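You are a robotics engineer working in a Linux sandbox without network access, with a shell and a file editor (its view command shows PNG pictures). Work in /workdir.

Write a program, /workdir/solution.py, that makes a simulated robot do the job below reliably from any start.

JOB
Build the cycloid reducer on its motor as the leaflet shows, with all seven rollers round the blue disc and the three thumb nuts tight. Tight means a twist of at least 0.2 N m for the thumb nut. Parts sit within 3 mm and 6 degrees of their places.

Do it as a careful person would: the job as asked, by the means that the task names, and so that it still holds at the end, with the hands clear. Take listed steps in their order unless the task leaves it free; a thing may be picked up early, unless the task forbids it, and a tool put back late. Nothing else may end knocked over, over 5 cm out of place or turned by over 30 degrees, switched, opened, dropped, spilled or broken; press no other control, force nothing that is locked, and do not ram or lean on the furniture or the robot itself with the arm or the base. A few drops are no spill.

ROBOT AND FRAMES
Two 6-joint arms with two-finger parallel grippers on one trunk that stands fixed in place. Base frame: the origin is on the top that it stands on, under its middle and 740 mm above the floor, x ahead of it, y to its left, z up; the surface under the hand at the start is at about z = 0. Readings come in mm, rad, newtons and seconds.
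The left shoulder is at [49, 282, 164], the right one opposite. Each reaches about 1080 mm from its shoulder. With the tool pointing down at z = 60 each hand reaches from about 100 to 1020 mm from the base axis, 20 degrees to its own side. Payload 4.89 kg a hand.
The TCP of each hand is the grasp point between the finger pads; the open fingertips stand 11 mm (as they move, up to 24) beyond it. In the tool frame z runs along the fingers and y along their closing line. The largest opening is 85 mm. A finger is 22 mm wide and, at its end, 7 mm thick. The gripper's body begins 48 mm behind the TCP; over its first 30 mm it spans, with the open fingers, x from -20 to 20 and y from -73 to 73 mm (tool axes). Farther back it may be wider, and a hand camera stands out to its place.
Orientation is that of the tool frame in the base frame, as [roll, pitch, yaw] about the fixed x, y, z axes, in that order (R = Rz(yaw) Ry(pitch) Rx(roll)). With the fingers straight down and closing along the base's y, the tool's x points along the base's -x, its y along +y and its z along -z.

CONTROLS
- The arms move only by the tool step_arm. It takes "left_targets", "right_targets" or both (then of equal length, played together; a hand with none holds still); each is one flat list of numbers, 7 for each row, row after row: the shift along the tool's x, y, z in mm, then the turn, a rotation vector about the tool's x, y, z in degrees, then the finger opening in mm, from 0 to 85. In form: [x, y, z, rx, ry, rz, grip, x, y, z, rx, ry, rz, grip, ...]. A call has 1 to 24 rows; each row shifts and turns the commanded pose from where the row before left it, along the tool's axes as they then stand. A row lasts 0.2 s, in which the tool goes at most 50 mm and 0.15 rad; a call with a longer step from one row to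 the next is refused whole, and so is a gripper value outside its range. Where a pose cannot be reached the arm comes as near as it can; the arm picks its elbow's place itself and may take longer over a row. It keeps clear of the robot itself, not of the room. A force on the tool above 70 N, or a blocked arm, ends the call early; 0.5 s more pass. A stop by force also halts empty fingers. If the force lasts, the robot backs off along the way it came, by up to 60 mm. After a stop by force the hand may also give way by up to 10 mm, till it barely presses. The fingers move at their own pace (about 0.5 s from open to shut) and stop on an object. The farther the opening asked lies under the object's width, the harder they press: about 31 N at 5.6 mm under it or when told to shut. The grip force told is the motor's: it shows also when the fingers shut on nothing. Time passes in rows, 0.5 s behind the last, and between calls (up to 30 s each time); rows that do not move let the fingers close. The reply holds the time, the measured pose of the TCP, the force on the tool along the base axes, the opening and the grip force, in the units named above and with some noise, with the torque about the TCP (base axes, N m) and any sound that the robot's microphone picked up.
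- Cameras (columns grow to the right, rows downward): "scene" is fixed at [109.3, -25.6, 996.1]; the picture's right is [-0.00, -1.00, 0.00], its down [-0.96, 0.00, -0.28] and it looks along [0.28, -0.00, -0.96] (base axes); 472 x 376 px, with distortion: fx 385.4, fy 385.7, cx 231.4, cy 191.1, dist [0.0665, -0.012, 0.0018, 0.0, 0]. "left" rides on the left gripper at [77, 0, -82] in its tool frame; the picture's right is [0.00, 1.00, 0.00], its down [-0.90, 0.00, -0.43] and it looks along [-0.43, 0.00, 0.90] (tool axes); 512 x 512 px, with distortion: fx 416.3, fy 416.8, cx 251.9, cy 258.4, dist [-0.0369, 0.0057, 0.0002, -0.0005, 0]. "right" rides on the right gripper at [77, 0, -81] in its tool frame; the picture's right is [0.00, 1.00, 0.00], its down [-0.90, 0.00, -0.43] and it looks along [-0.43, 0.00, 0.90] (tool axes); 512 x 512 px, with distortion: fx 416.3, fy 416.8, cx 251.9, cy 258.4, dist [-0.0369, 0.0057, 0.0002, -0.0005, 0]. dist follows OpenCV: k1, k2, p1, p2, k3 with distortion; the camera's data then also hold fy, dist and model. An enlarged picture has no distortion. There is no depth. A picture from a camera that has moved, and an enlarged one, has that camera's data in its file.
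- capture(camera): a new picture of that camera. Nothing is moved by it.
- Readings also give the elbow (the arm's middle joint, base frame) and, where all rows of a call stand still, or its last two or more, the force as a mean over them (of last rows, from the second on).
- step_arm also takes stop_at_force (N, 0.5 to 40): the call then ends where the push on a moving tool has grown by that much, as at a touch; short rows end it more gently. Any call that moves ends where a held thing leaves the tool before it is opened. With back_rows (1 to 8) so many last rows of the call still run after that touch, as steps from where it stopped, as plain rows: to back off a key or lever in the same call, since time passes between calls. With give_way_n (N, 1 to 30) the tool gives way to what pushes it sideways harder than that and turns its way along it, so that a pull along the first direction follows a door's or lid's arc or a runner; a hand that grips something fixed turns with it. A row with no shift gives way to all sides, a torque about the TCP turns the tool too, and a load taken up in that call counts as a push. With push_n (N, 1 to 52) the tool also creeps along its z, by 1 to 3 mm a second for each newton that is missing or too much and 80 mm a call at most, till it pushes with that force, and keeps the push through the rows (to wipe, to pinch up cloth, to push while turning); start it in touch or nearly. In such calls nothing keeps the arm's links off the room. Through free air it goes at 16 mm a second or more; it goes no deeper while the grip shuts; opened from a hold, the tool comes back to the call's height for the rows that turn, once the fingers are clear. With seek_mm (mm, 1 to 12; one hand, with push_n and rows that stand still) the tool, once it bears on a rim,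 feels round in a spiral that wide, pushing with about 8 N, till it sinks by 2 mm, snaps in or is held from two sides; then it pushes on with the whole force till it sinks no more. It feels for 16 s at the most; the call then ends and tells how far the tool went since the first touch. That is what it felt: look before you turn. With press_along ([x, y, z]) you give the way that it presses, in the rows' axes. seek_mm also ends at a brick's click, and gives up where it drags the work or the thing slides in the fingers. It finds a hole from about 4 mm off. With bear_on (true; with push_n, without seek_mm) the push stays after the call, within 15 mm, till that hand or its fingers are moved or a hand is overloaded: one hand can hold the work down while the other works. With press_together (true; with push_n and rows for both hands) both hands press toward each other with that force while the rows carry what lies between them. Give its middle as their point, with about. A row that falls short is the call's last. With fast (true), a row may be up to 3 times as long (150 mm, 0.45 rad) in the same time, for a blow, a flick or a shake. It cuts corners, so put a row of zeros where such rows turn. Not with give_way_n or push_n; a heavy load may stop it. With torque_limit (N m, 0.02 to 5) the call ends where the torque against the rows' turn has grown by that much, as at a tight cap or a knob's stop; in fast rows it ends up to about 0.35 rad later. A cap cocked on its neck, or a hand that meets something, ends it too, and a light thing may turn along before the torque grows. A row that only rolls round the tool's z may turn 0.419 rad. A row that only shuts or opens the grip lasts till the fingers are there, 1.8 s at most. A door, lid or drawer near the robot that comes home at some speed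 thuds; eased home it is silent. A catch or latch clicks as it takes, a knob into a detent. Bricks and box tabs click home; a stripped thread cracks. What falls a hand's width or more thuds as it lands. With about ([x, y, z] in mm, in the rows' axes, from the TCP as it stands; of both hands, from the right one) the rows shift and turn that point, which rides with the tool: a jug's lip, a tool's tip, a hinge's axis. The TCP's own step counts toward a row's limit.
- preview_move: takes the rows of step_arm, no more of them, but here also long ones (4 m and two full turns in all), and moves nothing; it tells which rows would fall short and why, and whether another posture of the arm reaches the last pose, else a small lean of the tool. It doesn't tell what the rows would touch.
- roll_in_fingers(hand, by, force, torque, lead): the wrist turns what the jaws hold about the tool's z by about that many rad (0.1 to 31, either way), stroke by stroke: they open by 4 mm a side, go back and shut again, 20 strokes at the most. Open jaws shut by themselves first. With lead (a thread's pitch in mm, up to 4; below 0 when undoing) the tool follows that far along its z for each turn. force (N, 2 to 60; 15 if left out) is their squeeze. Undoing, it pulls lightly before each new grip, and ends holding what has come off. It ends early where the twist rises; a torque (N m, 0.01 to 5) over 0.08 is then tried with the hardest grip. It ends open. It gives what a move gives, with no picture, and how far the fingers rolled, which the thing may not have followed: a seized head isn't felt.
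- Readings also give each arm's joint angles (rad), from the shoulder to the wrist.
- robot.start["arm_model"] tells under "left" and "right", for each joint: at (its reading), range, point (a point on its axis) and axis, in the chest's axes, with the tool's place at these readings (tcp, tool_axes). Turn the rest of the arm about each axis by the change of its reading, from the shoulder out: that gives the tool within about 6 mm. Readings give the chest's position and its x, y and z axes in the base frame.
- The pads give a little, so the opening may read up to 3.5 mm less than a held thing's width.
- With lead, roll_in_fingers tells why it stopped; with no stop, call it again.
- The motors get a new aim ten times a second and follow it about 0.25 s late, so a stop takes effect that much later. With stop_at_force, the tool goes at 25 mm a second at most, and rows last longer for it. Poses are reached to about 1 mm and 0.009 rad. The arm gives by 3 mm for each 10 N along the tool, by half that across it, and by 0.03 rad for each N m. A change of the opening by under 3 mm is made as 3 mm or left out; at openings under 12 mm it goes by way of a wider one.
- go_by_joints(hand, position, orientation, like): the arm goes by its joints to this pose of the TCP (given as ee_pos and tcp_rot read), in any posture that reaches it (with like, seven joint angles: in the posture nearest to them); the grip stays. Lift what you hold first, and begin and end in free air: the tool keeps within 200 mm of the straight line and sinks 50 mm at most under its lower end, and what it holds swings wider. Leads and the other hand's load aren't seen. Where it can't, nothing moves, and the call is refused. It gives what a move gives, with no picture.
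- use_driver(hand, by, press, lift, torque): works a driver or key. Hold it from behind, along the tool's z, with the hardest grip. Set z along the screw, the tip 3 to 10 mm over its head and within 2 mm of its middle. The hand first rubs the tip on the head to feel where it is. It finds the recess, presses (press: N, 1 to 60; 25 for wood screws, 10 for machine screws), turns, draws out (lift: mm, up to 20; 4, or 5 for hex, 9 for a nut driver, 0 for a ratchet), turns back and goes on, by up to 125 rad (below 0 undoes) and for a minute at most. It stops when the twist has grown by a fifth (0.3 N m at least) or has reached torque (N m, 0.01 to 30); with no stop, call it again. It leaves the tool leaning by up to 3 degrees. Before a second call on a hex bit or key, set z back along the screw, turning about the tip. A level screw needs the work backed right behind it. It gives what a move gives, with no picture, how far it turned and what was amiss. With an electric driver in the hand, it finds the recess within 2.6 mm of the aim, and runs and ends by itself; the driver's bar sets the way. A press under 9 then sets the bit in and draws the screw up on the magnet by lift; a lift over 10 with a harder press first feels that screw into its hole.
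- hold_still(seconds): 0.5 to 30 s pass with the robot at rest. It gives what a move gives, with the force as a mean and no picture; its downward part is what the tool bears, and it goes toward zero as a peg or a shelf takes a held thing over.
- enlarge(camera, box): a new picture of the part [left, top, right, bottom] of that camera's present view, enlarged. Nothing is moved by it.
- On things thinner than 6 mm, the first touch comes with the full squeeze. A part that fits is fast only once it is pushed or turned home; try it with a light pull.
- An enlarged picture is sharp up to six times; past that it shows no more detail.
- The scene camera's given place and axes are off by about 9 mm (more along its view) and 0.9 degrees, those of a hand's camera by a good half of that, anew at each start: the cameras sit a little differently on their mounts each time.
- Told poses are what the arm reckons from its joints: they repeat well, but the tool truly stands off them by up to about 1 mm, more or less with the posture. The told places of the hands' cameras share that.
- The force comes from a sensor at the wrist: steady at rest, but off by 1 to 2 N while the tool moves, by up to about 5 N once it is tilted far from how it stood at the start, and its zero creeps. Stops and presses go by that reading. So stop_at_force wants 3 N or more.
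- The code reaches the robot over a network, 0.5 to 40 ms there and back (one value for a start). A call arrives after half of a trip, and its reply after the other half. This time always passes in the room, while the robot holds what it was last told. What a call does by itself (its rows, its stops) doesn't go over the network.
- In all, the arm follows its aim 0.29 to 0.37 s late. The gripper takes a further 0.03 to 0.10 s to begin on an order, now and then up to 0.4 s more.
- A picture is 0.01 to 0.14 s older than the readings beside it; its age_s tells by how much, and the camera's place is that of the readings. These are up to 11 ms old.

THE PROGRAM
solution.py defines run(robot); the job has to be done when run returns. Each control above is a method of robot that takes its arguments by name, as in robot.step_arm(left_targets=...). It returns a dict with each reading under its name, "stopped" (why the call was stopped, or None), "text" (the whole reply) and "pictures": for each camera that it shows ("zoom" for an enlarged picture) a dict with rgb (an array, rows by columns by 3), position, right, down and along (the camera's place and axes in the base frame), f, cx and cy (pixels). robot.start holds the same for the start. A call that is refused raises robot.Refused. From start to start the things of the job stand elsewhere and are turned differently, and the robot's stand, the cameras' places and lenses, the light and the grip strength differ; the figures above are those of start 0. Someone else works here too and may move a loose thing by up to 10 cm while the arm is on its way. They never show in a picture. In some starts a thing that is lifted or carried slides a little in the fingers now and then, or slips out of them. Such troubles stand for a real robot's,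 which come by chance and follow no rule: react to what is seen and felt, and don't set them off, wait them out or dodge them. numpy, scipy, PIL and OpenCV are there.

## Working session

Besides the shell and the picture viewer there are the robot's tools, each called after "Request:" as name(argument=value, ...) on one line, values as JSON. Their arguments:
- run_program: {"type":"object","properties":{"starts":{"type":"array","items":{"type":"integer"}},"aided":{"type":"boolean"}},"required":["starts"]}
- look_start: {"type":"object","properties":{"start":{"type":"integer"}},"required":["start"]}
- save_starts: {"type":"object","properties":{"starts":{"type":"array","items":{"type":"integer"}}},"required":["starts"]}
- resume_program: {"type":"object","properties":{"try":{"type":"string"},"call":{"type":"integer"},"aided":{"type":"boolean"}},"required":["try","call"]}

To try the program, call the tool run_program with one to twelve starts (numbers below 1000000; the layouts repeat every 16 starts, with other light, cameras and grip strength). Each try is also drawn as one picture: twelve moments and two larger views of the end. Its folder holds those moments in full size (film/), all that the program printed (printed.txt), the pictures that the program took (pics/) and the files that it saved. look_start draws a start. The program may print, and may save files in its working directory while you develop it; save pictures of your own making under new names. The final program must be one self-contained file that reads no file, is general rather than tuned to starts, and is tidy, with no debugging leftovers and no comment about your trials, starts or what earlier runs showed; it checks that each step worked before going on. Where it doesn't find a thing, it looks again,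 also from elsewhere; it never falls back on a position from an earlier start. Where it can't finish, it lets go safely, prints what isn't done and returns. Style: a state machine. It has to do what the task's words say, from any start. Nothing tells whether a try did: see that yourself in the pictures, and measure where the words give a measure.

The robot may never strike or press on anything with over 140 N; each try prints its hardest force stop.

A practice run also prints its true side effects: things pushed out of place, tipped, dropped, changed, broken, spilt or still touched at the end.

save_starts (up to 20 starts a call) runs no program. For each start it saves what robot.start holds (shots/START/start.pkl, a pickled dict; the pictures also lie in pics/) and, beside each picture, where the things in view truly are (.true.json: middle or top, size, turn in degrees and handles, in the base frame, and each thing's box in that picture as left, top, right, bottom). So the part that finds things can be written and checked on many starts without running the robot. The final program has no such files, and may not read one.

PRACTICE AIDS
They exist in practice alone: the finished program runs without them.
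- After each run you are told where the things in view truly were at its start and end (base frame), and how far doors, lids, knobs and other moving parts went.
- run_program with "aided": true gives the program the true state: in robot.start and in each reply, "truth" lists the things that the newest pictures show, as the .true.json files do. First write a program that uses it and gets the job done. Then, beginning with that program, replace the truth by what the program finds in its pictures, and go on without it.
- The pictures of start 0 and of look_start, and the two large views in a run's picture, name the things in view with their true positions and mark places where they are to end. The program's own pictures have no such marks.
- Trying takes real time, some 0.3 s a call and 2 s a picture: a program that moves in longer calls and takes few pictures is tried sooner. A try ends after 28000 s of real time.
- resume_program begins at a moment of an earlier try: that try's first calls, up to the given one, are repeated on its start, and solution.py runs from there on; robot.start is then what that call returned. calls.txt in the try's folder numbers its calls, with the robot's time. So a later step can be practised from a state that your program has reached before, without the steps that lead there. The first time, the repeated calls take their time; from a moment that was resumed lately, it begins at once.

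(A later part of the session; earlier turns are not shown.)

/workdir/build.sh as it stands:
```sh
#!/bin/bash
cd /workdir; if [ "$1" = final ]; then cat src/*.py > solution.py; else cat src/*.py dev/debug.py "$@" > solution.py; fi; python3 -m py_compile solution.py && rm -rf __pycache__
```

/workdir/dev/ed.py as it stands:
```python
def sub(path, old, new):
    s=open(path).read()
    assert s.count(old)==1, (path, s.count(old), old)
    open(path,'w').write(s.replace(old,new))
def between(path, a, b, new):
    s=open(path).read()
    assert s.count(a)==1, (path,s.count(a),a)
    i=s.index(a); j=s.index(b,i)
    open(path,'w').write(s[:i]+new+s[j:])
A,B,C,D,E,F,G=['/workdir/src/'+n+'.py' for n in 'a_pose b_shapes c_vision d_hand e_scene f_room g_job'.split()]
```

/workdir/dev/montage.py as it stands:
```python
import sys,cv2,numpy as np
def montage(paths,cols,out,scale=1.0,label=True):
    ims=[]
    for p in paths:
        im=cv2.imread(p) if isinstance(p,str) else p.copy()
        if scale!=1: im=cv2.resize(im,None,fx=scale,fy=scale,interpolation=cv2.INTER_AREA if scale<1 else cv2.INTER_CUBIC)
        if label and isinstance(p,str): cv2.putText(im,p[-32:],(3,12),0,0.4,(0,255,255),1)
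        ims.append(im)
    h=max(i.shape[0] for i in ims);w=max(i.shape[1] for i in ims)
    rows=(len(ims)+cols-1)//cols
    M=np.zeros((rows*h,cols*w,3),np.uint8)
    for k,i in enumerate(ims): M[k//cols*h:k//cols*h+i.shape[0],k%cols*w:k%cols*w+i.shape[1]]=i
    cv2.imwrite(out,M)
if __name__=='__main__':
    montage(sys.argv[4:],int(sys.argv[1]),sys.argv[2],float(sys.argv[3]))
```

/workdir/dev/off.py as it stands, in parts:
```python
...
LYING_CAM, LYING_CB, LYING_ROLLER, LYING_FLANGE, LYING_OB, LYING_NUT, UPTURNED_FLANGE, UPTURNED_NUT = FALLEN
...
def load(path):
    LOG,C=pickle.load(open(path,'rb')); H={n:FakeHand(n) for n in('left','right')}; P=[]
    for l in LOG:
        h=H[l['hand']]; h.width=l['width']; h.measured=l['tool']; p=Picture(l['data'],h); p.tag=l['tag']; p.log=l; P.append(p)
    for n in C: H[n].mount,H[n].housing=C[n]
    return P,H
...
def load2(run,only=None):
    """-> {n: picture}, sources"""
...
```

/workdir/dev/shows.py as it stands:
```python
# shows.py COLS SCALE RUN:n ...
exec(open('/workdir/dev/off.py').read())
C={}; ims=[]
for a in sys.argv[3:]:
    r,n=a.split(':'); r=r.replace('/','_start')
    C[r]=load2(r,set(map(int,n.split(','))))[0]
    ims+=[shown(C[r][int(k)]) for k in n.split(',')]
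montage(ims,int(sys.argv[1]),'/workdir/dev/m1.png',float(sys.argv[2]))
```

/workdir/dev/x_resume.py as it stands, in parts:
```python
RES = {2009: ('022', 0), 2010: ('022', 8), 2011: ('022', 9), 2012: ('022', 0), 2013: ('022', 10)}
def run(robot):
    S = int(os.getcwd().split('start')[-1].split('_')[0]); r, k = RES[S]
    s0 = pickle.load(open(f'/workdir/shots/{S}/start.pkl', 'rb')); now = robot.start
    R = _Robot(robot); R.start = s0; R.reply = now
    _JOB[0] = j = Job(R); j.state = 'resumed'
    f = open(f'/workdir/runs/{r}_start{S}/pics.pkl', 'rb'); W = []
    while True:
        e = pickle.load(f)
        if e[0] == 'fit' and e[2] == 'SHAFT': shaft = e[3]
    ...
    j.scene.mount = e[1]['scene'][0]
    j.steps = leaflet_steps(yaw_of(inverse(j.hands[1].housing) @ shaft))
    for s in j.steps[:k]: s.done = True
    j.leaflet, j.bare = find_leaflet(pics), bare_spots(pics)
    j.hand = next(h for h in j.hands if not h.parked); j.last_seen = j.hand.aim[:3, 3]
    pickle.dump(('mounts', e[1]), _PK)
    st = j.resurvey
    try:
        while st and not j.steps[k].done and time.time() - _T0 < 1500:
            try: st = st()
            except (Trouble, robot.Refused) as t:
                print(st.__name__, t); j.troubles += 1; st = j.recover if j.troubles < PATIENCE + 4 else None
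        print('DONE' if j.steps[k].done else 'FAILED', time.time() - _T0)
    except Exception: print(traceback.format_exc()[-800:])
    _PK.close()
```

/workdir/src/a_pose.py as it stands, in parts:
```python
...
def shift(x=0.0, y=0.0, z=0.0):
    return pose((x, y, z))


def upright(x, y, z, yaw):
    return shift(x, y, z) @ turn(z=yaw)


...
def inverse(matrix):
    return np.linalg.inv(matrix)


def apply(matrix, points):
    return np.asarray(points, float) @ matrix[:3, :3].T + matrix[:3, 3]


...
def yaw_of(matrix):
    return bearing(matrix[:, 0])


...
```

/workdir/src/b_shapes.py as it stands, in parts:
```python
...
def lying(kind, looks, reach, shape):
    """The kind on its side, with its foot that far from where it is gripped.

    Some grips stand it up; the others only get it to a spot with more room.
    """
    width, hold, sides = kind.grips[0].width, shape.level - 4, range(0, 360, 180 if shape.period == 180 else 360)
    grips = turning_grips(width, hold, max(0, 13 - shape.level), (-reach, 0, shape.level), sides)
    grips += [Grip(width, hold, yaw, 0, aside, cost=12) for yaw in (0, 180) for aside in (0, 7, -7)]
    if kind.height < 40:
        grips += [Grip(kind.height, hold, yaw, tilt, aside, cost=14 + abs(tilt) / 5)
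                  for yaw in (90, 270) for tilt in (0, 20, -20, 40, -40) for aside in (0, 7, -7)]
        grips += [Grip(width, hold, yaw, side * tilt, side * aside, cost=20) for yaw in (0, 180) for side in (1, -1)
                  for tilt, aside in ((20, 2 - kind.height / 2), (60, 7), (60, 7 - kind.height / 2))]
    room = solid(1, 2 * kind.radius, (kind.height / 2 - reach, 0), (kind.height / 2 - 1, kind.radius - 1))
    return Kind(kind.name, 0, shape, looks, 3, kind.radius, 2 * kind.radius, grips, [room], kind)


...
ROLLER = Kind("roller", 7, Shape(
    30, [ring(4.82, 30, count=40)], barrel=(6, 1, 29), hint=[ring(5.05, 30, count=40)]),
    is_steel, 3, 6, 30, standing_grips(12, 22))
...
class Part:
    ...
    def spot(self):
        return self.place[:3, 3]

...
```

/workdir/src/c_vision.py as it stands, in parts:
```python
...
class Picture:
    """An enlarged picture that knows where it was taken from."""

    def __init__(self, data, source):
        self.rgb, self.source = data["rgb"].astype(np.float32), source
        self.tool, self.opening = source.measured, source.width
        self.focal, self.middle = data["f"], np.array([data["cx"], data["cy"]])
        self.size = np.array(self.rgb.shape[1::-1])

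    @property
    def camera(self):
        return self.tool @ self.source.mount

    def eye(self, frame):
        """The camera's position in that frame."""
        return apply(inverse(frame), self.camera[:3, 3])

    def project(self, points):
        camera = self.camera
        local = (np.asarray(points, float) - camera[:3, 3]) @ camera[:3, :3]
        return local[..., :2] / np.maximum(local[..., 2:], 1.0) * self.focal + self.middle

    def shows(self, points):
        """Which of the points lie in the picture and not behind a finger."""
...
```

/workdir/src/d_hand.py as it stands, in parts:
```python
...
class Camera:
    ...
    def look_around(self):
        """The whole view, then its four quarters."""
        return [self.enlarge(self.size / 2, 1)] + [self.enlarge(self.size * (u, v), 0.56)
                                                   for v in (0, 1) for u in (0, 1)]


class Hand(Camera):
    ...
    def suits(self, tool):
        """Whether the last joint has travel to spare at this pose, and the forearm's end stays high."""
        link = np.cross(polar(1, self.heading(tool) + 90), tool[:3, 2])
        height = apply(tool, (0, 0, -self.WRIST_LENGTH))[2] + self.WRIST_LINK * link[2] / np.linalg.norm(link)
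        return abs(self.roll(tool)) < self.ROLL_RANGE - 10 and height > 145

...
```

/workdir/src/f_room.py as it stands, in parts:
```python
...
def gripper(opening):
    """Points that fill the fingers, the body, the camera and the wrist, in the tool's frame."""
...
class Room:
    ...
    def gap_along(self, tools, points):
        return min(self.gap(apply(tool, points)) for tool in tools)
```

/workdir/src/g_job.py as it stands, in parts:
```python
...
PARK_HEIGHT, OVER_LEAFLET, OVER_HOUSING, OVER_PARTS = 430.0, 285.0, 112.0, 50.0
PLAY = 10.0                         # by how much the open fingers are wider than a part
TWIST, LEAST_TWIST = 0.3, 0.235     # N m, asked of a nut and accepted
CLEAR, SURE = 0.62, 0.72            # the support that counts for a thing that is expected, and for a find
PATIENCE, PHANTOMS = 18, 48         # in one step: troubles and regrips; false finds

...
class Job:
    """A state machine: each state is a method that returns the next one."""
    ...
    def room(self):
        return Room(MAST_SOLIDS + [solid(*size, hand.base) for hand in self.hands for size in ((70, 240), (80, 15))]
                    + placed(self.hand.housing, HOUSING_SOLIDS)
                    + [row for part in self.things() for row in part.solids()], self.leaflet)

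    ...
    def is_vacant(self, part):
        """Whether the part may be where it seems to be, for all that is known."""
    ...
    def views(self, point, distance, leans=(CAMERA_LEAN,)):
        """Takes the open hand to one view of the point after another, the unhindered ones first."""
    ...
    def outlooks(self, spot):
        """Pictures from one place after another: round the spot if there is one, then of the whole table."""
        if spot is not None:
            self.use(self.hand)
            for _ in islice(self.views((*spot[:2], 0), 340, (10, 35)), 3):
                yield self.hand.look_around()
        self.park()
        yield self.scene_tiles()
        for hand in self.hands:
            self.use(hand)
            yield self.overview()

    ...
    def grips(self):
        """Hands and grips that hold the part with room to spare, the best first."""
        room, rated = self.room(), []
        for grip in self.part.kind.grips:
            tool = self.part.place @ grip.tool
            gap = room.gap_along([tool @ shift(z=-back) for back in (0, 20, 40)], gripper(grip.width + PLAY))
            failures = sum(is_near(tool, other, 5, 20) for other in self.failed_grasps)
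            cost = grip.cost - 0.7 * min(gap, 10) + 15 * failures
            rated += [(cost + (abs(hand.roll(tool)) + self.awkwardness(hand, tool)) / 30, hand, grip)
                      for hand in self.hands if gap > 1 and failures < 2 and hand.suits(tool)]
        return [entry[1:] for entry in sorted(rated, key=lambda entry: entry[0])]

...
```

```bash
cd /workdir && tail -45 runs/028_start2010/log.txt | cut -c1-190; uptime
```

```text
   #92 t1116/1508 r   w84.8 F[-0.2 -0.9 -0.9] at [246.  48. 131.]  
   pic 93 ROLLER: moved [-3.46 10.82 17.32] tilt [-1.    4.18] yaw 0.0 support 0.66
   pic 93 LYING_ROLLER: moved [-10.64   8.22  10.07] tilt [-1.62 -4.69] yaw 71.1 support 0.56
   triangulated [85, 93] at [257.16  48.93  30.14] lean 0.8 yaw 179.3 support 0.30
   triangulated [89, 93] at [257.04  52.51  47.01] lean 1.3 yaw 177.5 support 0.45
   #95 t1123/1517 r   w84.8 F[-0.2  0.6 -0.5] at [255.  37. 131.]  
   #96 t1126/1522 r   w84.8 F[-0.7 -0.6 -1. ] at [261.  30. 132.]  
   pic 97 ROLLER: moved [ -7.97 -15.1   16.74] tilt [3.41 1.31] yaw -0.0 support 0.50
   triangulated [93, 97] at [265.76  51.52  76.95] lean 2.6 yaw 0.1 support 0.35
   pic 97 LYING_ROLLER: moved [-13.75   7.4   11.03] tilt [-2.46 -7.23] yaw 71.5 support 0.56
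   triangulated [85, 97] at [247.95  48.12   5.6 ] lean 4.1 yaw 178.0 support 0.25
   triangulated [89, 97] at [255.36  60.47  65.74] lean 9.4 yaw 178.3 support 0.40
   triangulated [93, 97] at [248.68  51.     0.05] lean 15.3 yaw 74.0 support 0.43
   #99 t1130/1529 r   w84.8 F[-0.2  0.2 -0.3] at [345. -98. 109.]  
   pic 100 ROLLER: moved [  8.33 -19.01 -11.56] tilt [-1.72 -2.81] yaw -0.0 support 0.40
   pic 100 LYING_ROLLER: moved [  1.96 -18.46  -3.13] tilt [-0.18 -0.37] yaw 63.4 support 0.54
   #102 t1135/1538 r   w84.8 F[-0.5 -0.5 -0.6] at [ 338. -109.  109.]  
   pic 103 ROLLER: moved [-11.47   1.9   17.03] tilt [-7.47 -0.04] yaw -0.0 support 0.53
   pic 103 LYING_ROLLER: moved [-11.47  -9.75  18.7 ] tilt [1.39 3.94] yaw 70.2 support 0.49
   #105 t1142/1548 r   w84.8 F[-0.4 -0.5 -0.5] at [ 354. -106.  123.]  
   #106 t1143/1550 r   w84.8 F[ 0.1 -0.1 -0.2] at [ 356. -106.  108.]  
   pic 107 ROLLER: moved [10.82  1.71 12.98] tilt [-2.76  1.02] yaw 0.0 support 0.38
   pic 107 LYING_ROLLER: moved [  9.7  -10.75   9.05] tilt [-1.62  4.3 ] yaw 112.3 support 0.53
   triangulated [100, 107] at [ 351.1  -119.71    0.47] lean 4.4 yaw 65.1 support 0.32
   #109 t1148/1559 r   w84.8 F[-0.6  0.1 -0.2] at [ 349. -117.  109.]  
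   pic 110 ROLLER: moved [-1.14 16.64 15.62] tilt [ 0.81 -8.78] yaw 0.1 support 0.29
   pic 110 LYING_ROLLER: moved [  3.22 -12.18  10.25] tilt [7.48 1.57] yaw 12.8 support 0.53
   triangulated [100, 110] at [ 349.33 -117.96    8.6 ] lean 7.9 yaw 64.0 support 0.30
   triangulated [107, 110] at [ 352.12 -117.57   -0.48] lean 4.9 yaw 114.4 support 0.30
   found [('roller', 236, 15, 11, 1.0), ('roller', 254, -80, 11, 0.59)]
   found [('lying roller', 239, 21, 11, 0.59), ('lying roller', 324, -69, 11, 0.7)]
   #112 t1159/1578 r   w84.8 F[-0.1 -0.3 -0.6] at [238.   5. 144.]  
   pic 113 ROLLER: moved [-0.38  0.35  0.46] tilt [-0.05 -0.64] yaw -0.0 support 0.86
   pic 113 LYING_ROLLER: moved [-4.7  -1.07  3.39] tilt [1.   2.74] yaw 69.2 support 0.59
   #115 t1164/1586 r   w84.8 F[-0.4 -0.2 -1.2] at [245.  17. 144.]  
   pic 116 ROLLER: moved [14.76 -9.27  5.67] tilt [-0.25 -0.18] yaw -0.0 support 0.46
   pic 116 LYING_ROLLER: moved [15.47 -7.14  2.6 ] tilt [-0.84 -0.35] yaw 23.0 support 0.55
   triangulated [113, 116] at [238.28  12.02  -0.13] lean 3.4 yaw 68.0 support 0.31
   #118 t1171/1596 r   w84.8 F[ 0.1  0.  -0.2] at [229.  13. 144.]  
   #119 t1172/1598 r   w84.8 F[ 0.3  0.1 -0.7] at [227.  13. 144.]  
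   pic 120 ROLLER: moved [-0.23  0.75  0.92] tilt [0.65 0.26] yaw -0.0 support 0.90
   triangulated [113, 120] at [235.37  15.51  11.3 ] lean 0.5 yaw 0.0 support 0.74
   pic 120 LYING_ROLLER: moved [-13.55   6.31   9.87] tilt [-0.11 -2.58] yaw 87.7 support 0.71
   triangulated [113, 120] at [231.59  23.25  -5.82] lean 3.6 yaw 69.4 support 0.38
   triangulated [116, 120] at [238.96  14.63 -22.29] lean 4.3 yaw 21.2 support 0.32
 02:56:29 up 15:19,  0 users,  load average: 0.12, 0.15, 0.09
```

```bash
cd /workdir && sed -i 's/^def run(robot):/def run(robot):\n    global _T0; _T0 = time.time()/' dev/x_resume.py && ./build.sh dev/x_resume.py
```

```text
(no output)
```

Request:
resume_program(try="022_start2010", call=757, aided=true)

```text
start 2010: the program ran to its end; ended at 1202 s after 145 calls; force stops 0; side effects: none; picture: runs/029_start2010/film.png
truly, at the start (base frame, mm): reducer housing middle [283.0, -23.0, 46.0], turned -93.0 degrees; eccentric cam middle [308.0, -238.0, 6.0], turned -57.0 degrees; cam bearing middle [462.0, -116.0, 6.0], turned -118.0 degrees; lobed disc middle [161.0, -207.0, 5.0], turned 108.0 degrees; steel roller middle [90.0, 261.0, 15.0], turned 135.0 degrees; steel roller middle [283.0, 316.0, 15.0], turned 145.0 degrees; steel roller middle [171.0, 188.0, 15.0], turned -60.0 degrees; steel roller middle [431.0, 41.0, 15.0], turned -61.0 degrees; steel roller middle [385.0, 291.0, 15.0], turned 174.0 degrees; steel roller middle [385.0, 34.0, 15.0], turned -159.0 degrees; steel roller middle [169.0, -117.0, 15.0], turned 107.0 degrees; output flange middle [406.0, -212.0, 20.0], turned 113.0 degrees; reducer cover middle [407.0, 160.0, 8.0], turned 3.0 degrees; output bearing middle [282.0, -141.0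, 6.0], turned 63.0 degrees; thumb nut middle [349.0, -125.0, 7.0], turned 130.0 degrees; thumb nut middle [415.0, -16.0, 7.0], turned -44.0 degrees
truly, at the end (base frame, mm): reducer housing middle [283.0, -23.0, 46.0], turned -93.0 degrees; eccentric cam middle [277.0, -26.0, 64.0], turned -95.0 degrees; cam bearing middle [277.0, -26.0, 64.0], turned -103.0 degrees; lobed disc middle [277.0, -26.0, 63.0], turned -153.0 degrees; steel roller middle [250.0, -42.0, 63.0], turned 87.0 degrees; steel roller middle [236.0, 15.0, 26.0], turned 73.0 degrees; steel roller middle [302.0, -45.0, 63.0], turned -34.0 degrees; steel roller middle [264.0, 7.0, 63.0], turned -63.0 degrees; steel roller middle [293.0, 6.0, 63.0], turned 141.0 degrees; steel roller middle [310.0, -18.0, 63.0], turned -113.0 degrees; steel roller middle [246.0, -14.0, 63.0], turned -12.0 degrees; output flange middle [406.0, -212.0, 20.0], turned 113.0 degrees; reducer cover middle [407.0, 160.0, 8.0], turned 3.0 degrees; output bearing middle [282.0, -141.0, 6.0], turned 63.0 degrees; thumb nut middle [415.0, -16.0, 7.0], turned -44.0 degrees; thumb nut middle [103.0, -296.0, 7.0], turned 26.0 degrees
DONE 382.2437918186188
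```

```bash
cd /workdir; for r in runs/029_*; do echo == $r; grep -v "^   #\|^   pic\|triangulated.* 0\.[0-6]" $r/log.txt | cut -c1-150 | head -60; done; sed -n '934,976p' runs/022_start2011/log.txt | grep -v "^   #\|^   pic" | cut -c1-150
```

```text
== runs/029_start2010
RESURVEY 8 roller 
   found [('roller holder', 233, 200, 0, 1.0), ('cover', 410, 145, 0, 1.0), ('output flange', 406, -212, 0, 1.0), ('output bearing', 283, -140, 0, 0.8
CHOOSE 8 roller 
SEARCH 8 roller 
   found [('lying roller', 233, 43, 0, 0.59), ('lying roller', 214, 136, 0, 0.59)]
   found [('roller', 236, 15, 11, 1.0), ('roller', 275, -126, 11, 0.61)]
   found [('lying roller', 278, -117, 11, 0.65), ('lying roller', 238, 20, 11, 0.62)]
CHOOSE 8 roller 
APPROACH 8 roller right [12.0, 22.0, 75.0, -15.0, -7.0, 9.0]
PICK 8 roller 
PUT_DOWN 8 roller 
REVIEW 8 roller 
CHOOSE 8 roller 
APPROACH 8 roller left [12.0, 22.0, 345.0, 0.0, 0.0, 0.0]
PICK 8 roller 
CARRY 8 roller 
ALIGN 8 roller 
INSERT 8 roller 
RELEASE 8 roller 
CHECK 8 roller 
DROPPED roller at 52
  TROUBLE dropped
RECOVER 9 roller 
CHOOSE 9 roller 
SEARCH 9 roller 
   found [('roller', 334, -62, 0), ('roller', 306, -42, 0)]
   found [('lying roller', 292, -80, 0), ('lying roller', 301, 51, 0)]
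   triangulated [851, 854] at [305.73 -35.97  35.68] lean 7.6 yaw 0.3 support 0.55
   triangulated [851, 854] at [311.72 -46.02  -0.51] lean 1.9 yaw 92.8 support 0.46
   triangulated [851, 858] at [312.55 -36.29  26.7 ] lean 1.0 yaw 91.0 support 0.59
   triangulated [854, 858] at [302.69 -45.53  -5.41] lean 4.0 yaw 82.5 support 0.50
   triangulated [851, 861] at [298.42 -29.15  47.07] lean 4.8 yaw 0.1 support 0.59
   triangulated [854, 861] at [304.86 -27.18  37.79] lean 8.8 yaw -0.5 support 0.45
   triangulated [851, 861] at [303.34 -25.8   57.11] lean 0.9 yaw 92.8 support 0.53
   triangulated [854, 861] at [320.42 -32.25 -66.79] lean 0.2 yaw 81.9 support 0.50
   triangulated [858, 861] at [310.91 -31.92  27.06] lean 1.9 yaw 11.5 support 0.51
   triangulated [864, 867] at [305.45  38.64  18.25] lean 3.4 yaw 160.3 support 0.44
   triangulated [864, 867] at [307.34  33.65  10.13] lean 8.7 yaw -174.7 support 0.80
CHOOSE 9 roller 
  TROUBLE no hand reaches the roller
RECOVER 9 roller 
RESURVEY 9 roller 
```

```bash
cd /workdir && sed -n '/found \[(.roller., 236/,$p' runs/029_start2010/log.txt | cut -c1-170 | head -50
```

```text
   found [('roller', 236, 15, 11, 1.0), ('roller', 275, -126, 11, 0.61)]
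   found [('lying roller', 278, -117, 11, 0.65), ('lying roller', 238, 20, 11, 0.62)]
   #97 t1125/250 r   w84.8 F[-0.1 -0.3 -1.2] at [227.  14. 144.]  
   pic 98 ROLLER: moved [-0.2  -0.02  0.68] tilt [0.48 0.28] yaw -0.0 support 0.93
   pic 98 LYING_ROLLER: moved [-0.59  0.06 -0.31] tilt [3.6  0.07] yaw 2.1 support 0.68
   #100 t1130/259 r   w84.8 F[-0.7 -0.6 -0.6] at [237.   6. 144.]  
   pic 101 ROLLER: moved [-0.16 -0.28  1.14] tilt [-0.19 -0.21] yaw -0.0 support 0.86
   triangulated [98, 101] at [235.68  15.13  11.57] lean 0.3 yaw 0.0 support 0.89
   pic 101 LYING_ROLLER: moved [-0.06 -1.74  2.64] tilt [0.26 5.07] yaw 86.7 support 0.63
   triangulated [98, 101] at [235.69  15.33   8.84] lean 2.8 yaw 2.1 support 0.50
CHOOSE 8 roller 
APPROACH 8 roller right [12.0, 22.0, 75.0, -15.0, -7.0, 9.0]
   #104 t1139/277 r   w22.1 F[-0.4 -0.7 -0.6] at [ 88. 254.  76.]  
   pic 105 ROLLER: moved [-0.44  1.27  0.  ] tilt [-0.  0.] yaw 0.0 support 0.94
PICK 8 roller 
   #106 t1141/280 r   w22.1 F[-0.6 -0.8 -1.2] at [ 89. 257.  69.]  
   #107 t1142/282 r  stop=8 w22.1 F[-1.  -0.5 -1.2] at [ 90. 262.  47.]  
   #108 t1144/284 r   w12.0 F[-0.8 -0.6 -0.7] at [ 90. 262.  47.]  
   pic 109 ROLLER: moved [-0.01  0.26  0.  ] tilt [-0.02  0.  ] yaw 0.0 support 0.99
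   #110 t1146/288 r  stop=12 w12.0 F[-0.4 -0.8 -1.6] at [ 90. 262.  56.]  
PUT_DOWN 8 roller 
   #112 t1150/296 r   w12.0 F[-0.7 -0.7 -1.4] at [335. 224.  62.]  
   #113 t1152/299 r  stop=4 w12.0 F[-0.3 -0.2 -0.7] at [335. 224.  47.]  stopped in row 8 (right hand): touch
   #114 t1153/301 r   w22.1 F[-1.  -0.9 -1.3] at [335. 224.  47.]  
   #115 t1155/303 r   w22.1 F[-0.7 -0.8 -1.8] at [335. 224.  92.]  
REVIEW 8 roller 
   #117 t1158/306 r   w85.3 F[-0.2  0.4 -0.9] at [276. -32. 163.]  
   pic 118 OUTLINE: moved [ 0.03 -0.08  0.  ] tilt [ 0. -0.] yaw -0.0 support 0.88
CHOOSE 8 roller 
   #120 t1166/320 r   w85.3 F[ 0.   0.3 -1.1] at [ 400. -250.  431.]  
   #121 t1171/327 r   w85.3 F[ 0.1 -0.1 -0.1] at [ 134. -813.  431.]  
   #122 t1172/329 r   w85.3 F[ 0.4  0.2 -0.4] at [  60. -820.  431.]  
   #123 t1177/334 l   w84.8 F[-0.2 -0.5  0.1] at [406. 327. 428.]  
   #124 t1179/336 l   w84.8 F[-0.1 -0.2  0.4] at [399. 250. 429.]  
APPROACH 8 roller left [12.0, 22.0, 345.0, 0.0, 0.0, 0.0]
   #128 t1182/340 l   w21.6 F[-0.3 -0.9  0.5] at [334. 224.  75.]  
   pic 129 ROLLER: moved [ 0.95 -1.03 -0.  ] tilt [-0. -0.] yaw 0.0 support 0.94
PICK 8 roller 
   #130 t1184/342 l   w21.6 F[-0.1 -0.8  0.4] at [335. 223.  68.]  
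   #131 t1186/344 l  stop=8 w21.6 F[-0.3 -0.5  0.7] at [336. 223.  45.]  
   #132 t1187/346 l   w12.0 F[-0.3 -0.5  1.1] at [336. 223.  45.]  
   pic 133 ROLLER: moved [ 0.1   0.06 -0.  ] tilt [ 0.   -0.03] yaw 0.0 support 0.97
   #134 t1188/349 l  stop=12 w12.0 F[-0.4 -0.6 -0.2] at [336. 223.  53.]  
CARRY 8 roller 
   #136 t1193/358 l   w12.0 F[-0.6 -0.8  0.3] rel [ 0.22 -0.39 32.3 ] tilt [-0.08 -0.07] yaw 0.1  
ALIGN 8 roller 
   pic 137 ROLLER: moved [-0.   -0.03  0.  ] tilt [ 0.02 -0.11] yaw 0.0 support 1.00
INSERT 8 roller 
   #138 t1194/361 l   w12.0 F[-0.2 -0.5  0.2] rel [-0.06 -0.71 22.4 ] tilt [-0.08 -0.07] yaw 0.1  
   #139 t1197/372 l  stop=5 w12.0 F[ 0.1 -1.   1.3] rel [ 0.09  0.2  -0.1 ] tilt [-0.08 -0.07] yaw 0.1  stopped in row 11 (left hand): touch
```

```bash
cd /workdir && sed -i 's/while st and not j.steps\[k\].done/k += (k == 8)\n        while st and not j.steps[k].done/' dev/x_resume.py && ./build.sh dev/x_resume.py
```

```text
(no output)
```

Request:
resume_program(try="022_start2010", call=757, aided=true)

```text
start 2010: the program ran to its end; ended at 2363 s after 810 calls; force stops 0; side effects: none; picture: runs/030_start2010/film.png
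truly, at the start (base frame, mm): reducer housing middle [283.0, -23.0, 46.0], turned -93.0 degrees; eccentric cam middle [308.0, -238.0, 6.0], turned -57.0 degrees; cam bearing middle [462.0, -116.0, 6.0], turned -118.0 degrees; lobed disc middle [161.0, -207.0, 5.0], turned 108.0 degrees; steel roller middle [90.0, 261.0, 15.0], turned 135.0 degrees; steel roller middle [283.0, 316.0, 15.0], turned 145.0 degrees; steel roller middle [171.0, 188.0, 15.0], turned -60.0 degrees; steel roller middle [431.0, 41.0, 15.0], turned -61.0 degrees; steel roller middle [385.0, 291.0, 15.0], turned 174.0 degrees; steel roller middle [385.0, 34.0, 15.0], turned -159.0 degrees; steel roller middle [169.0, -117.0, 15.0], turned 107.0 degrees; output flange middle [406.0, -212.0, 20.0], turned 113.0 degrees; reducer cover middle [407.0, 160.0, 8.0], turned 3.0 degrees; output bearing middle [282.0, -141.0, 6.0], turned 63.0 degrees; thumb nut middle [349.0, -125.0, 7.0], turned 130.0 degrees; thumb nut middle [415.0, -16.0, 7.0], turned -44.0 degrees
truly, at the end (base frame, mm): reducer housing middle [283.0, -23.0, 46.0], turned -93.0 degrees; eccentric cam middle [277.0, -26.0, 64.0], turned -95.0 degrees; cam bearing middle [277.0, -26.0, 64.0], turned -103.0 degrees; lobed disc middle [277.0, -26.0, 63.0], turned -153.0 degrees; steel roller middle [250.0, -42.0, 63.0], turned 87.0 degrees; steel roller middle [236.0, 15.0, 26.0], turned 73.0 degrees; steel roller middle [302.0, -45.0, 63.0], turned -34.0 degrees; steel roller middle [264.0, 7.0, 63.0], turned -63.0 degrees; steel roller middle [293.0, 6.0, 63.0], turned 141.0 degrees; steel roller middle [310.0, -18.0, 63.0], turned -113.0 degrees; steel roller middle [246.0, -14.0, 63.0], turned -12.0 degrees; output flange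 middle [406.0, -212.0, 20.0], turned 113.0 degrees; reducer cover middle [407.0, 160.0, 8.0], turned 3.0 degrees; output bearing middle [282.0, -141.0, 6.0], turned 63.0 degrees; thumb nut middle [349.0, -125.0, 7.0], turned 130.0 degrees; thumb nut middle [415.0, -16.0, 7.0], turned -44.0 degrees
#132/9 choose no hand reaches the roller
#232/9 choose no hand reaches the roller
#810/9 search the roller is not to be seen
FAILED 2304.7448551654816
```

Request:
resume_program(try="022_start2011", call=841, aided=true)

```text
start 2011: the program ran to its end; ended at 2393 s after 620 calls; force stops 0; side effects: none; picture: runs/031_start2011/film.png
truly, at the start (base frame, mm): reducer housing middle [324.0, -16.0, 46.0], turned 160.0 degrees; cam bearing middle [348.0, -341.0, 6.0], turned -138.0 degrees; lobed disc middle [137.0, -13.0, 5.0], turned -59.0 degrees; steel roller middle [475.0, 221.0, 15.0], turned 154.0 degrees; steel roller middle [431.0, -82.0, 15.0], turned 58.0 degrees; steel roller middle [293.0, 298.0, 15.0], turned -96.0 degrees; output flange middle [350.0, -239.0, 20.0], turned 51.0 degrees; reducer cover middle [358.0, 206.0, 8.0], turned 97.0 degrees; output bearing middle [269.0, -191.0, 6.0], turned -6.0 degrees; thumb nut middle [330.0, 104.0, 7.0], turned 114.0 degrees; thumb nut middle [422.0, -322.0, 7.0], turned 81.0 degrees; thumb nut middle [102.0, -221.0, 7.0], turned -58.0 degrees; reducer leaflet middle [615.0, -12.0, 133.0], turned -87.0 degrees; relay middle [330.0, 453.0, 24.0], turned 0.0 degrees; relay middle [330.0, 517.0, 24.0], turned -90.0 degrees
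truly, at the end (base frame, mm): reducer housing middle [324.0, -16.0, 46.0], turned 160.0 degrees; eccentric cam middle [323.0, -10.0, 64.0], turned 161.0 degrees; cam bearing middle [324.0, -10.0, 64.0], turned 171.0 degrees; lobed disc middle [324.0, -10.0, 63.0], turned -20.0 degrees; steel roller middle [344.0, 17.0, 63.0], turned 44.0 degrees; steel roller middle [359.0, -8.0, 63.0], turned 105.0 degrees; steel roller middle [349.0, -34.0, 63.0], turned -113.0 degrees; steel roller middle [322.0, -44.0, 63.0], turned 45.0 degrees; steel roller middle [298.0, -28.0, 63.0], turned -94.0 degrees; steel roller middle [315.0, 20.0, 63.0], turned -131.0 degrees; output flange middle [350.0, -239.0, 20.0], turned 50.0 degrees; reducer cover middle [358.0, 206.0, 8.0], turned 97.0 degrees; output bearing middle [269.0, -191.0, 6.0], turned -6.0 degrees; thumb nut middle [330.0, 104.0, 7.0], turned 114.0 degrees; thumb nut middle [102.0, -221.0, 7.0], turned -58.0 degrees; roller holder middle [233.0, 150.0, 7.0], turned -90.0 degrees
#620/9 search the roller is not to be seen
FAILED 2063.0202445983887
```

```bash
cd /workdir; for r in runs/03[01]_*; do echo == $r; grep -v "^   #\|^   pic\|triangulated.* 0\.[0-6]" $r/log.txt | cut -c1-150 | head -70; done
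```

```text
== runs/030_start2010
RESURVEY 8 roller 
   found [('roller holder', 233, 200, 0, 1.0), ('cover', 410, 145, 0, 1.0), ('output flange', 406, -211, 0, 1.0), ('output bearing', 283, -141, 0, 0.8
CHOOSE 8 roller 
SEARCH 8 roller 
   found [('lying roller', 404, -184, 0, 0.62)]
   found [('roller', 235, 15, 11, 1.0), ('roller', 326, -14, 11, 0.59)]
   found [('lying roller', 238, 19, 11, 0.6), ('lying roller', 323, -68, 11, 0.66)]
CHOOSE 8 roller 
APPROACH 8 roller right [12.0, 22.0, 75.0, -15.0, -7.0, 9.0]
PICK 8 roller 
PUT_DOWN 8 roller 
REVIEW 8 roller 
CHOOSE 8 roller 
APPROACH 8 roller left [12.0, 22.0, 345.0, 0.0, 0.0, 0.0]
PICK 8 roller 
CARRY 8 roller 
ALIGN 8 roller 
INSERT 8 roller 
RELEASE 8 roller 
CHECK 8 roller 
CHOOSE 9 roller 
  TROUBLE no hand reaches the roller
RECOVER 9 roller 
RESURVEY 9 roller 
   found [('roller holder', 234, 201, 0, 1.0), ('cover', 409, 146, 0, 1.0), ('output flange', 406, -211, 0, 1.0), ('output bearing', 283, -140, 0, 0.8
CHOOSE 9 roller 
SEARCH 9 roller 
   found [('lying roller', 236, 43, 0, 0.68), ('lying roller', 345, -28, 0, 0.61)]
   found [('roller', 235, 15, 11, 0.82)]
   found [('lying roller', 292, 28, 11, 0.69), ('lying roller', 229, -73, 11, 0.62)]
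CHOOSE 9 roller 
  TROUBLE no hand reaches the roller
RECOVER 9 roller 
RESURVEY 9 roller 
   found [('roller holder', 233, 200, 0, 1.0), ('cover', 409, 146, 0, 1.0), ('output flange', 406, -212, 0, 1.0), ('output bearing', 283, -141, 0, 0.8
CHOOSE 9 roller 
SEARCH 9 roller 
   found [('roller', 244, 57, 0, 0.59)]
   found [('lying roller', 346, -29, 0, 0.7), ('lying roller', 236, 42, 0, 0.73)]
   found [('roller', 228, 25, 11, 0.61)]
   found [('lying roller', 292, 28, 11, 0.7), ('lying roller', 240, 24, 11, 0.6)]
   found [('roller', 260, 7, 58, 0.6), ('roller', 288, 6, 58, 0.62)]
   found [('lying roller', 271, 7, 58, 0.78)]
   found [('roller', 279, 7, 78, 0.75), ('roller', 254, 8, 78, 0.71)]
   found [('lying roller', 272, -16, 78, 0.66), ('lying roller', 295, 14, 78, 0.64)]
   triangulated [353, 356] at [292.73   5.43  49.18] lean 1.6 yaw -0.0 support 0.82
   found [('lying roller', 291, -98, 0, 0.7), ('lying roller', 256, -133, 0, 0.61)]
   found [('roller', 247, -56, 11, 0.66), ('roller', 323, -60, 11, 0.59)]
   found [('lying roller', 262, 31, 11, 0.64), ('lying roller', 281, -129, 11, 0.64)]
   found [('roller', 245, -3, 58, 0.76), ('roller', 263, 17, 58, 0.85)]
   found [('lying roller', 270, -66, 58, 0.71), ('lying roller', 248, -57, 58, 0.62)]
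   found [('roller', 291, -7, 78, 0.62)]
   found [('lying roller', 265, -46, 78, 0.72), ('lying roller', 304, -25, 78, 0.68)]
   found [('roller', 263, 43, 0, 0.69)]
   found [('lying roller', 287, -120, 0, 0.59), ('lying roller', 245, 49, 0, 0.62)]
   found [('roller', 316, -49, 11, 0.58), ('roller', 260, 40, 11, 0.68)]
   found [('lying roller', 283, -117, 11, 0.67), ('lying roller', 329, 15, 11, 0.68)]
   found [('roller', 243, -15, 58, 0.72), ('roller', 261, 5, 58, 0.63)]
   found [('lying roller', 308, 8, 58, 0.65), ('lying roller', 298, 19, 58, 0.68)]
   found [('roller', 255, 3, 78, 0.78), ('roller', 295, -19, 78, 0.7)]
   found [('lying roller', 265, -22, 78, 0.76), ('lying roller', 284, -67, 78, 0.61)]
   found [('roller', 192, -403, 0, 0.6)]
   found [('lying roller', 215, 271, 0, 0.65), ('lying roller', 56, -43, 0, 0.7)]
   found [('roller', 310, -54, 11, 0.7), ('roller', 129, -447, 11, 0.64)]
   found [('lying roller', 240, 22, 11, 0.69), ('lying roller', 212, 145, 11, 0.67)]
   found [('roller', 243, -12, 58, 0.86), ('roller', 290, 8, 58, 0.63)]
   found [('roller', 301, -11, 78, 0.66), ('roller', 239, -8, 78, 0.86)]
   found [('lying roller', 273, -13, 78, 0.79), ('lying roller', 311, -49, 78, 0.72)]
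   found [('roller', 331, 507, 0, 0.66), ('roller', 259, -112, 0, 0.6)]
   found [('lying roller', 221, 273, 0, 0.61), ('lying roller', 287, -122, 0, 0.63)]
== runs/031_start2011
RESURVEY 9 roller 
   found [('roller holder', 234, 149, 0, 1.0), ('cover', 372, 208, 0, 1.0), ('output flange', 350, -239, 0, 0.98), ('output bearing', 269, -191, 0, 0.
CHOOSE 9 roller 
SEARCH 9 roller 
   found [('roller', 305, 181, 0, 0.58)]
   found [('lying roller', 273, -172, 0, 0.69), ('lying roller', 289, -67, 0, 0.62)]
   triangulated [99, 102] at [318.91 195.95   0.87] lean 5.1 yaw 171.8 support 0.73
   found [('roller', 360, 20, 11, 0.59), ('roller', 366, -39, 11, 0.58)]
   found [('lying roller', 216, 91, 11, 0.63), ('lying roller', 284, 19, 11, 0.62)]
   found [('roller', 318, -42, 58, 0.73), ('roller', 295, -27, 58, 0.84)]
   found [('lying roller', 356, 19, 58, 0.6), ('lying roller', 364, -8, 58, 0.7)]
   triangulated [105, 108] at [297.49 -28.22  47.82] lean 1.0 yaw -0.0 support 0.80
   found [('roller', 311, -39, 78, 0.64), ('roller', 306, 17, 78, 0.61)]
   found [('lying roller', 330, -51, 78, 0.63), ('lying roller', 329, -25, 78, 0.61)]
   found [('roller', 398, 139, 0, 0.64)]
   found [('lying roller', 274, -171, 0, 0.59), ('lying roller', 281, -64, 0, 0.59)]
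   triangulated [126, 133] at [400.12 158.1    1.13] lean 12.2 yaw 143.7 support 0.70
   found [('roller', 368, 0, 11, 0.58), ('roller', 274, -172, 11, 0.64)]
   found [('lying roller', 275, -168, 11, 0.63), ('lying roller', 263, -36, 11, 0.66)]
   found [('roller', 321, -45, 58, 0.85), ('roller', 347, -36, 58, 0.87)]
   found [('lying roller', 327, -43, 58, 0.59)]
   found [('roller', 319, -47, 78, 1.0), ('roller', 344, -38, 78, 0.9)]
   found [('lying roller', 315, -10, 78, 0.71), ('lying roller', 329, -60, 78, 0.58)]
   triangulated [182, 185] at [325.81 -43.31  48.63] lean 7.4 yaw -0.0 support 0.70
   triangulated [182, 189] at [326.34 -42.93  49.19] lean 8.6 yaw -0.0 support 0.75
   found [('roller', 309, -97, 0, 0.59)]
   found [('lying roller', 282, -174, 0, 0.61), ('lying roller', 289, -77, 0, 0.58)]
   found [('roller', 327, -59, 11, 0.6), ('roller', 287, 30, 11, 0.63)]
   found [('lying roller', 217, 92, 11, 0.64), ('lying roller', 271, -182, 11, 0.74)]
   found [('roller', 315, 22, 58, 0.99), ('roller', 342, 19, 58, 0.85)]
   found [('lying roller', 298, -34, 58, 0.59), ('lying roller', 350, -45, 58, 0.62)]
   found [('roller', 313, 26, 78, 0.87), ('roller', 297, -17, 78, 0.59)]
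   found [('lying roller', 279, 14, 78, 0.63), ('lying roller', 335, -21, 78, 0.59)]
   found [('roller', 333, 519, 0, 0.65), ('roller', 330, 459, 0, 0.66)]
   found [('lying roller', 332, 451, 0, 0.75), ('lying roller', 332, 516, 0, 0.78)]
   triangulated [318, 321] at [329.94 526.1    7.77] lean 4.5 yaw 1.4 support 0.71
   triangulated [336, 340] at [330.4  452.92  14.5 ] lean 1.3 yaw -0.6 support 0.75
   triangulated [359, 363] at [329.67 517.02  10.8 ] lean 3.0 yaw 88.7 support 0.71
   found [('roller', 361, -33, 11, 0.79), ('roller', 371, -4, 11, 0.94)]
   found [('lying roller', 381, 23, 11, 0.69), ('lying roller', 283, 19, 11, 0.7)]
   found [('roller', 347, -35, 58, 0.78), ('roller', 295, -29, 58, 0.85)]
   found [('lying roller', 327, -43, 58, 0.64)]
   found [('roller', 307, 17, 78, 0.72), ('roller', 340, -36, 78, 0.76)]
   found [('lying roller', 360, 16, 78, 0.63), ('lying roller', 321, -20, 78, 0.7)]
   found [('roller', 323, 455, 0, 0.61), ('roller', 334, 455, 0, 0.67)]
   found [('lying roller', 329, 511, 0, 0.79), ('lying roller', 314, -85, 0, 0.62)]
   triangulated [436, 439] at [329.92 518.69  15.93] lean 3.5 yaw 87.7 support 0.72
   triangulated [443, 447] at [332.68 516.2   17.18] lean 7.4 yaw 3.1 support 0.70
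   triangulated [454, 458] at [338.17 455.79   9.91] lean 6.9 yaw -0.2 support 0.73
   triangulated [450, 458] at [330.01 451.63  17.52] lean 2.9 yaw 88.2 support 0.71
   found [('roller', 289, -35, 11, 0.6)]
   found [('lying roller', 216, 206, 11, 0.61), ('lying roller', 217, 93, 11, 0.62)]
   found [('roller', 360, -7, 58, 0.82), ('roller', 345, 18, 58, 1.0)]
   found [('roller', 362, -5, 78, 1.0), ('roller', 353, -30, 78, 0.9)]
   found [('lying roller', 326, -67, 78, 0.7), ('lying roller', 332, -2, 78, 0.77)]
   triangulated [500, 504] at [357.57  -7.95  48.66] lean 1.9 yaw -0.1 support 0.85
   found [('roller', -36, -410, 0, 0.72)]
   found [('lying roller', 666, -230, 0, 0.71), ('lying roller', 45, 74, 0, 0.7)]
   found [('lying roller', 385, 22, 11, 0.64), ('lying roller', 218, 152, 11, 0.61)]
   found [('roller', 324, -44, 58, 0.8), ('roller', 360, -10, 58, 1.0)]
   found [('lying roller', 294, -28, 58, 0.58)]
   found [('roller', 305, -31, 78, 1.0), ('roller', 348, 12, 78, 1.0)]
   found [('lying roller', 291, -46, 78, 0.78), ('lying roller', 384, 13, 78, 0.62)]
  TROUBLE the roller is not to be seen
```

```bash
cd /workdir && python3 - <<'E'
import pickle
f=open('/workdir/runs/031_start2011/pics.pkl','rb'); S=set()
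while True:
    try: e=pickle.load(f)
    except Exception: break
    if e[0]=='pic':
        for t in e[1]['truth'] or []:
            if t['name']=='steel roller' and t['centre'][2]<50: S.add((tuple(t['centre']),t['tilt'],t['yaw'])); last=e[1]['n']
print(S)
E
grep -n "^SEARCH" -A3 runs/031_start2011/log.txt | head -5 | cut -c1-150; grep "SEARCH\|#.* at " runs/031_start2011/log.txt | awk '/at \[/{print $1,$3,$(NF-2),$(NF-1),$NF}' | grep " 2[34][0-9]\.\]" | head -4; python3 dev/shows.py 3 0.7 022/2011:843,864,867 022/2010:759 030/2010:98,101
```

```text
{((307.0, 34.0, 17.0), 90, 91.0)}
19:SEARCH 9 roller 
20-   #63 t1212/136 r   w85.2 F[ 1.7 -0.3 -0.9] at [283.  -6. 228.]  
21-   found [('roller', 305, 181, 0, 0.58)]
22-   found [('lying roller', 273, -172, 0, 0.69), ('lying roller', 289, -67, 0, 0.62)]Traceback (most recent call last):
  File "/workdir/dev/shows.py", line 7, in <module>
    ims+=[shown(C[r][int(k)]) for k in n.split(',')]
                ~~~~^^^^^^^^
KeyError: 843
```

```bash
cd /workdir && python3 dev/shows.py 3 0.7 022/2011:864,867 031/2011:64 030/2010:98,101,125 2>&1 | tail -1 ; grep "^   pic" runs/030_start2010/log.txt | head -3 | cut -c1-60;  cat > /tmp/m.py <<'E'
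exec(open('/workdir/dev/off.py').read())
class R:
    start=pickle.load(open('/workdir/shots/7/start.pkl','rb')); Refused=KeyError
    def preview_move(s,**k): return {'text':''}
for run,kind,pl in (('030_start2010',ROLLER,upright(235.7,15.2,11.3,0)),('031_start2011',LYING_ROLLER,upright(307,34,11,1))):
    P,H=load2(run,set(range(60,70))); j=Job(R())
    for h in j.hands: h.housing=H[h.name].housing
    print(run,apply(inverse(j.hand.housing),pl[:3,3]),yaw_of(j.hand.housing),j.hand.housing[:3,3])
    for s in j.steps[:9]: s.done=True
    j.part=Part(kind,pl); room=j.room(); print('vacant',j.is_vacant(j.part),'grips',len(j.grips()))
    out=[]
    for g in kind.grips:
        t=pl@g.tool; gap=room.gap_along([t@shift(z=-b) for b in (0,20,40)],gripper(g.width+PLAY))
        out.append((round(gap,1),g.yaw,g.tilt,g.aside,g.width,[h.suits(t) for h in j.hands]))
    print(sorted(out,reverse=True)[:8])
E
python3 /tmp/m.py
```

```text
KeyError: 98
   pic 71 ROLLER: moved [-4.84 -6.08  7.19] tilt [-1.33  1.1
   pic 71 LYING_ROLLER: moved [-10.18 -13.99  18.39] tilt [6
   pic 74 ROLLER: moved [ -8.87 -13.85  20.  ] tilt [ 0.25 -
030_start2010 [-36.11 -43.46  11.3 ] -93.01479821390991 [277.2  -23.14   0.  ]
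vacant True grips 0
[(np.float64(-0.1), 180, 20, -6, 12, [np.True_, np.True_]), (np.float64(-0.1), 0, -20, 6, 12, [np.True_, np.True_]), (np.float64(-1.7), 330, -60, 5, 12, [np.False_, np.True_]), (np.float64(-1.7), 150, 60, -5, 12, [np.False_, np.True_]), (np.float64(-3.9), 345, -20, 6, 12, [np.True_, np.True_]), (np.float64(-3.9), 165, 20, -6, 12, [np.True_, np.True_]), (np.float64(-4.7), 210, 60, -5, 12, [np.True_, np.False_]), (np.float64(-4.7), 30, -60, 5, 12, [np.True_, np.False_])]
031_start2011 [ 32.99 -35.84  11.  ] 160.3676924839287 [326.03 -10.84   0.  ]
vacant True grips 0
[(np.float64(-3.0), 270, -40, 7, 30, [np.True_, np.True_]), (np.float64(-3.0), 90, 40, -7, 30, [np.True_, np.True_]), (np.float64(-8.3), 270, -40, 0, 30, [np.True_, np.True_]), (np.float64(-8.3), 90, 40, 0, 30, [np.True_, np.True_]), (np.float64(-8.8), 270, -20, 7, 30, [np.True_, np.True_]), (np.float64(-8.8), 90, 20, -7, 30, [np.True_, np.True_]), (np.float64(-12.5), 270, -20, 0, 30, [np.True_, np.True_]), (np.float64(-12.5), 270, -20, -7, 30, [np.True_, np.True_])]
```

```bash
cd /workdir && n=$(grep "pic .* ROLLER" runs/030_start2010/log.txt | awk '$NF>0.84{print $2}' | head -2 | paste -sd,); python3 dev/shows.py 3 0.7 022/2011:864,867 031/2011:64 030/2010:$n
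```

```text
(no output)
```

View /workdir/dev/m1.png

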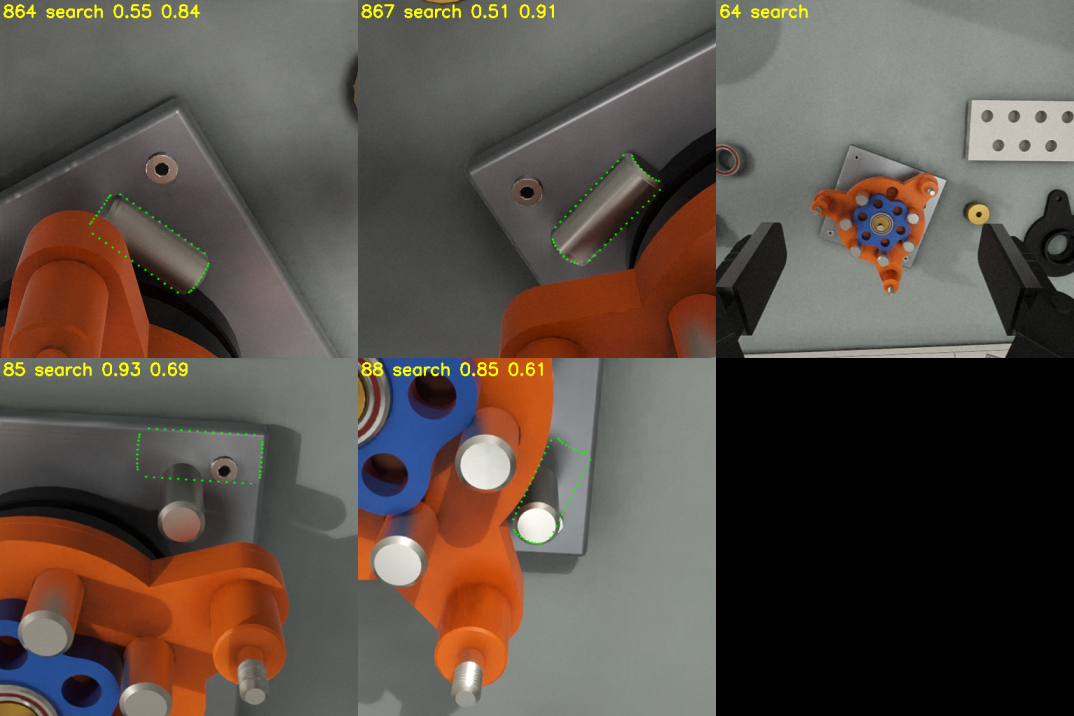

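```bash
cd /workdir && grep -n "PLAY" src/*.py | cut -c1-170; cat > /tmp/e.py <<'E'
exec(open('/workdir/dev/ed.py').read())
sub(B,'''    @property
    def tool(self):''','''    @property
    def opening(self):
        """How far the fingers are opened for it: less for a grip that is meant for a tight spot."""
        return self.width + (5 if self.cost else 10)

    @property
    def tool(self):''')
sub(B,'for yaw in (90, 270) for tilt in (0, 20, -20, 40, -40) for aside in (0, 7, -7)]','for yaw in (90, 270) for tilt in (0, 20, -20, 40, -40, 55, -55) for aside in (0, 7, -7)]')
s=open(G).read()
s=s.replace('PLAY = 10.0                         # by how much the open fingers are wider than a part\n','').replace('grip.width + PLAY','grip.opening').replace('PATIENCE, PHANTOMS = 18, 48','PATIENCE, PHANTOMS = 18, 64')
open(G,'w').write(s)
sub(G,'''            for _ in islice(self.views((*spot[:2], 0), 340, (10, 35)), 3):
                yield self.hand.look_around()
''','''            for lean, count in ((10, 2), (38, 4)):
                for _ in islice(self.views((*spot[:2], 0), 340, [lean]), count):
                    yield self.hand.look_around()
''')
sub('/tmp/m.py','g.width+PLAY','g.opening')
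E
python3 /tmp/e.py; python3 /tmp/m.py | sed 's/np.float64//g; s/np.//g'; grep -n "PLAY" src/*.py
```

```text
src/g_job.py:31:PLAY = 10.0                         # by how much the open fingers are wider than a part
src/g_job.py:295:            gap = room.gap_along([tool @ shift(z=-back) for back in (0, 20, 40)], gripper(grip.width + PLAY))
src/g_job.py:335:        hand, room, points = self.hand, self.room(), gripper(self.grip.width + PLAY)
src/g_job.py:389:                self.grip, hand.opening = grip, grip.width + PLAY
src/g_job.py:543:                hand.grip(self.grip.width + PLAY)
src/g_job.py:569:            hand.grip(max(hand.opening, self.grip.width + PLAY))
030_start2010 [-36.11 -43.46  11.3 ] -93.01479821390991 [277.2  -23.14   0.  ]
vacant True grips 0
[((-0.0), 180, 20, -6, 12, [True_, True_]), ((-0.0), 0, -20, 6, 12, [True_, True_]), ((-1.4), 330, -60, 5, 12, [False_, True_]), ((-1.4), 150, 60, -5, 12, [False_, True_]), ((-3.6), 195, 20, -6, 12, [True_, True_]), ((-3.6), 15, -20, 6, 12, [True_, True_]), ((-4.0), 345, -20, 6, 12, [True_, True_]), ((-4.0), 165, 20, -6, 12, [True_, True_])]
031_start2011 [ 32.99 -35.84  11.  ] 160.3676924839287 [326.03 -10.84   0.  ]
vacant True grips 0
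[((0.9), 90, 55, -7, 30, [True_, True_]), (0, 270, -55, 7, 30, [True_, True_]), ((-3.1), 270, -55, 0, 30, [True_, True_]), ((-3.1), 90, 55, 0, 30, [True_, True_]), ((-3.4), 270, -40, 7, 30, [True_, True_]), ((-3.4), 90, 40, -7, 30, [True_, True_]), ((-7.1), 270, -55, -7, 30, [True_, True_]), ((-7.1), 90, 55, 7, 30, [True_, True_])]
```

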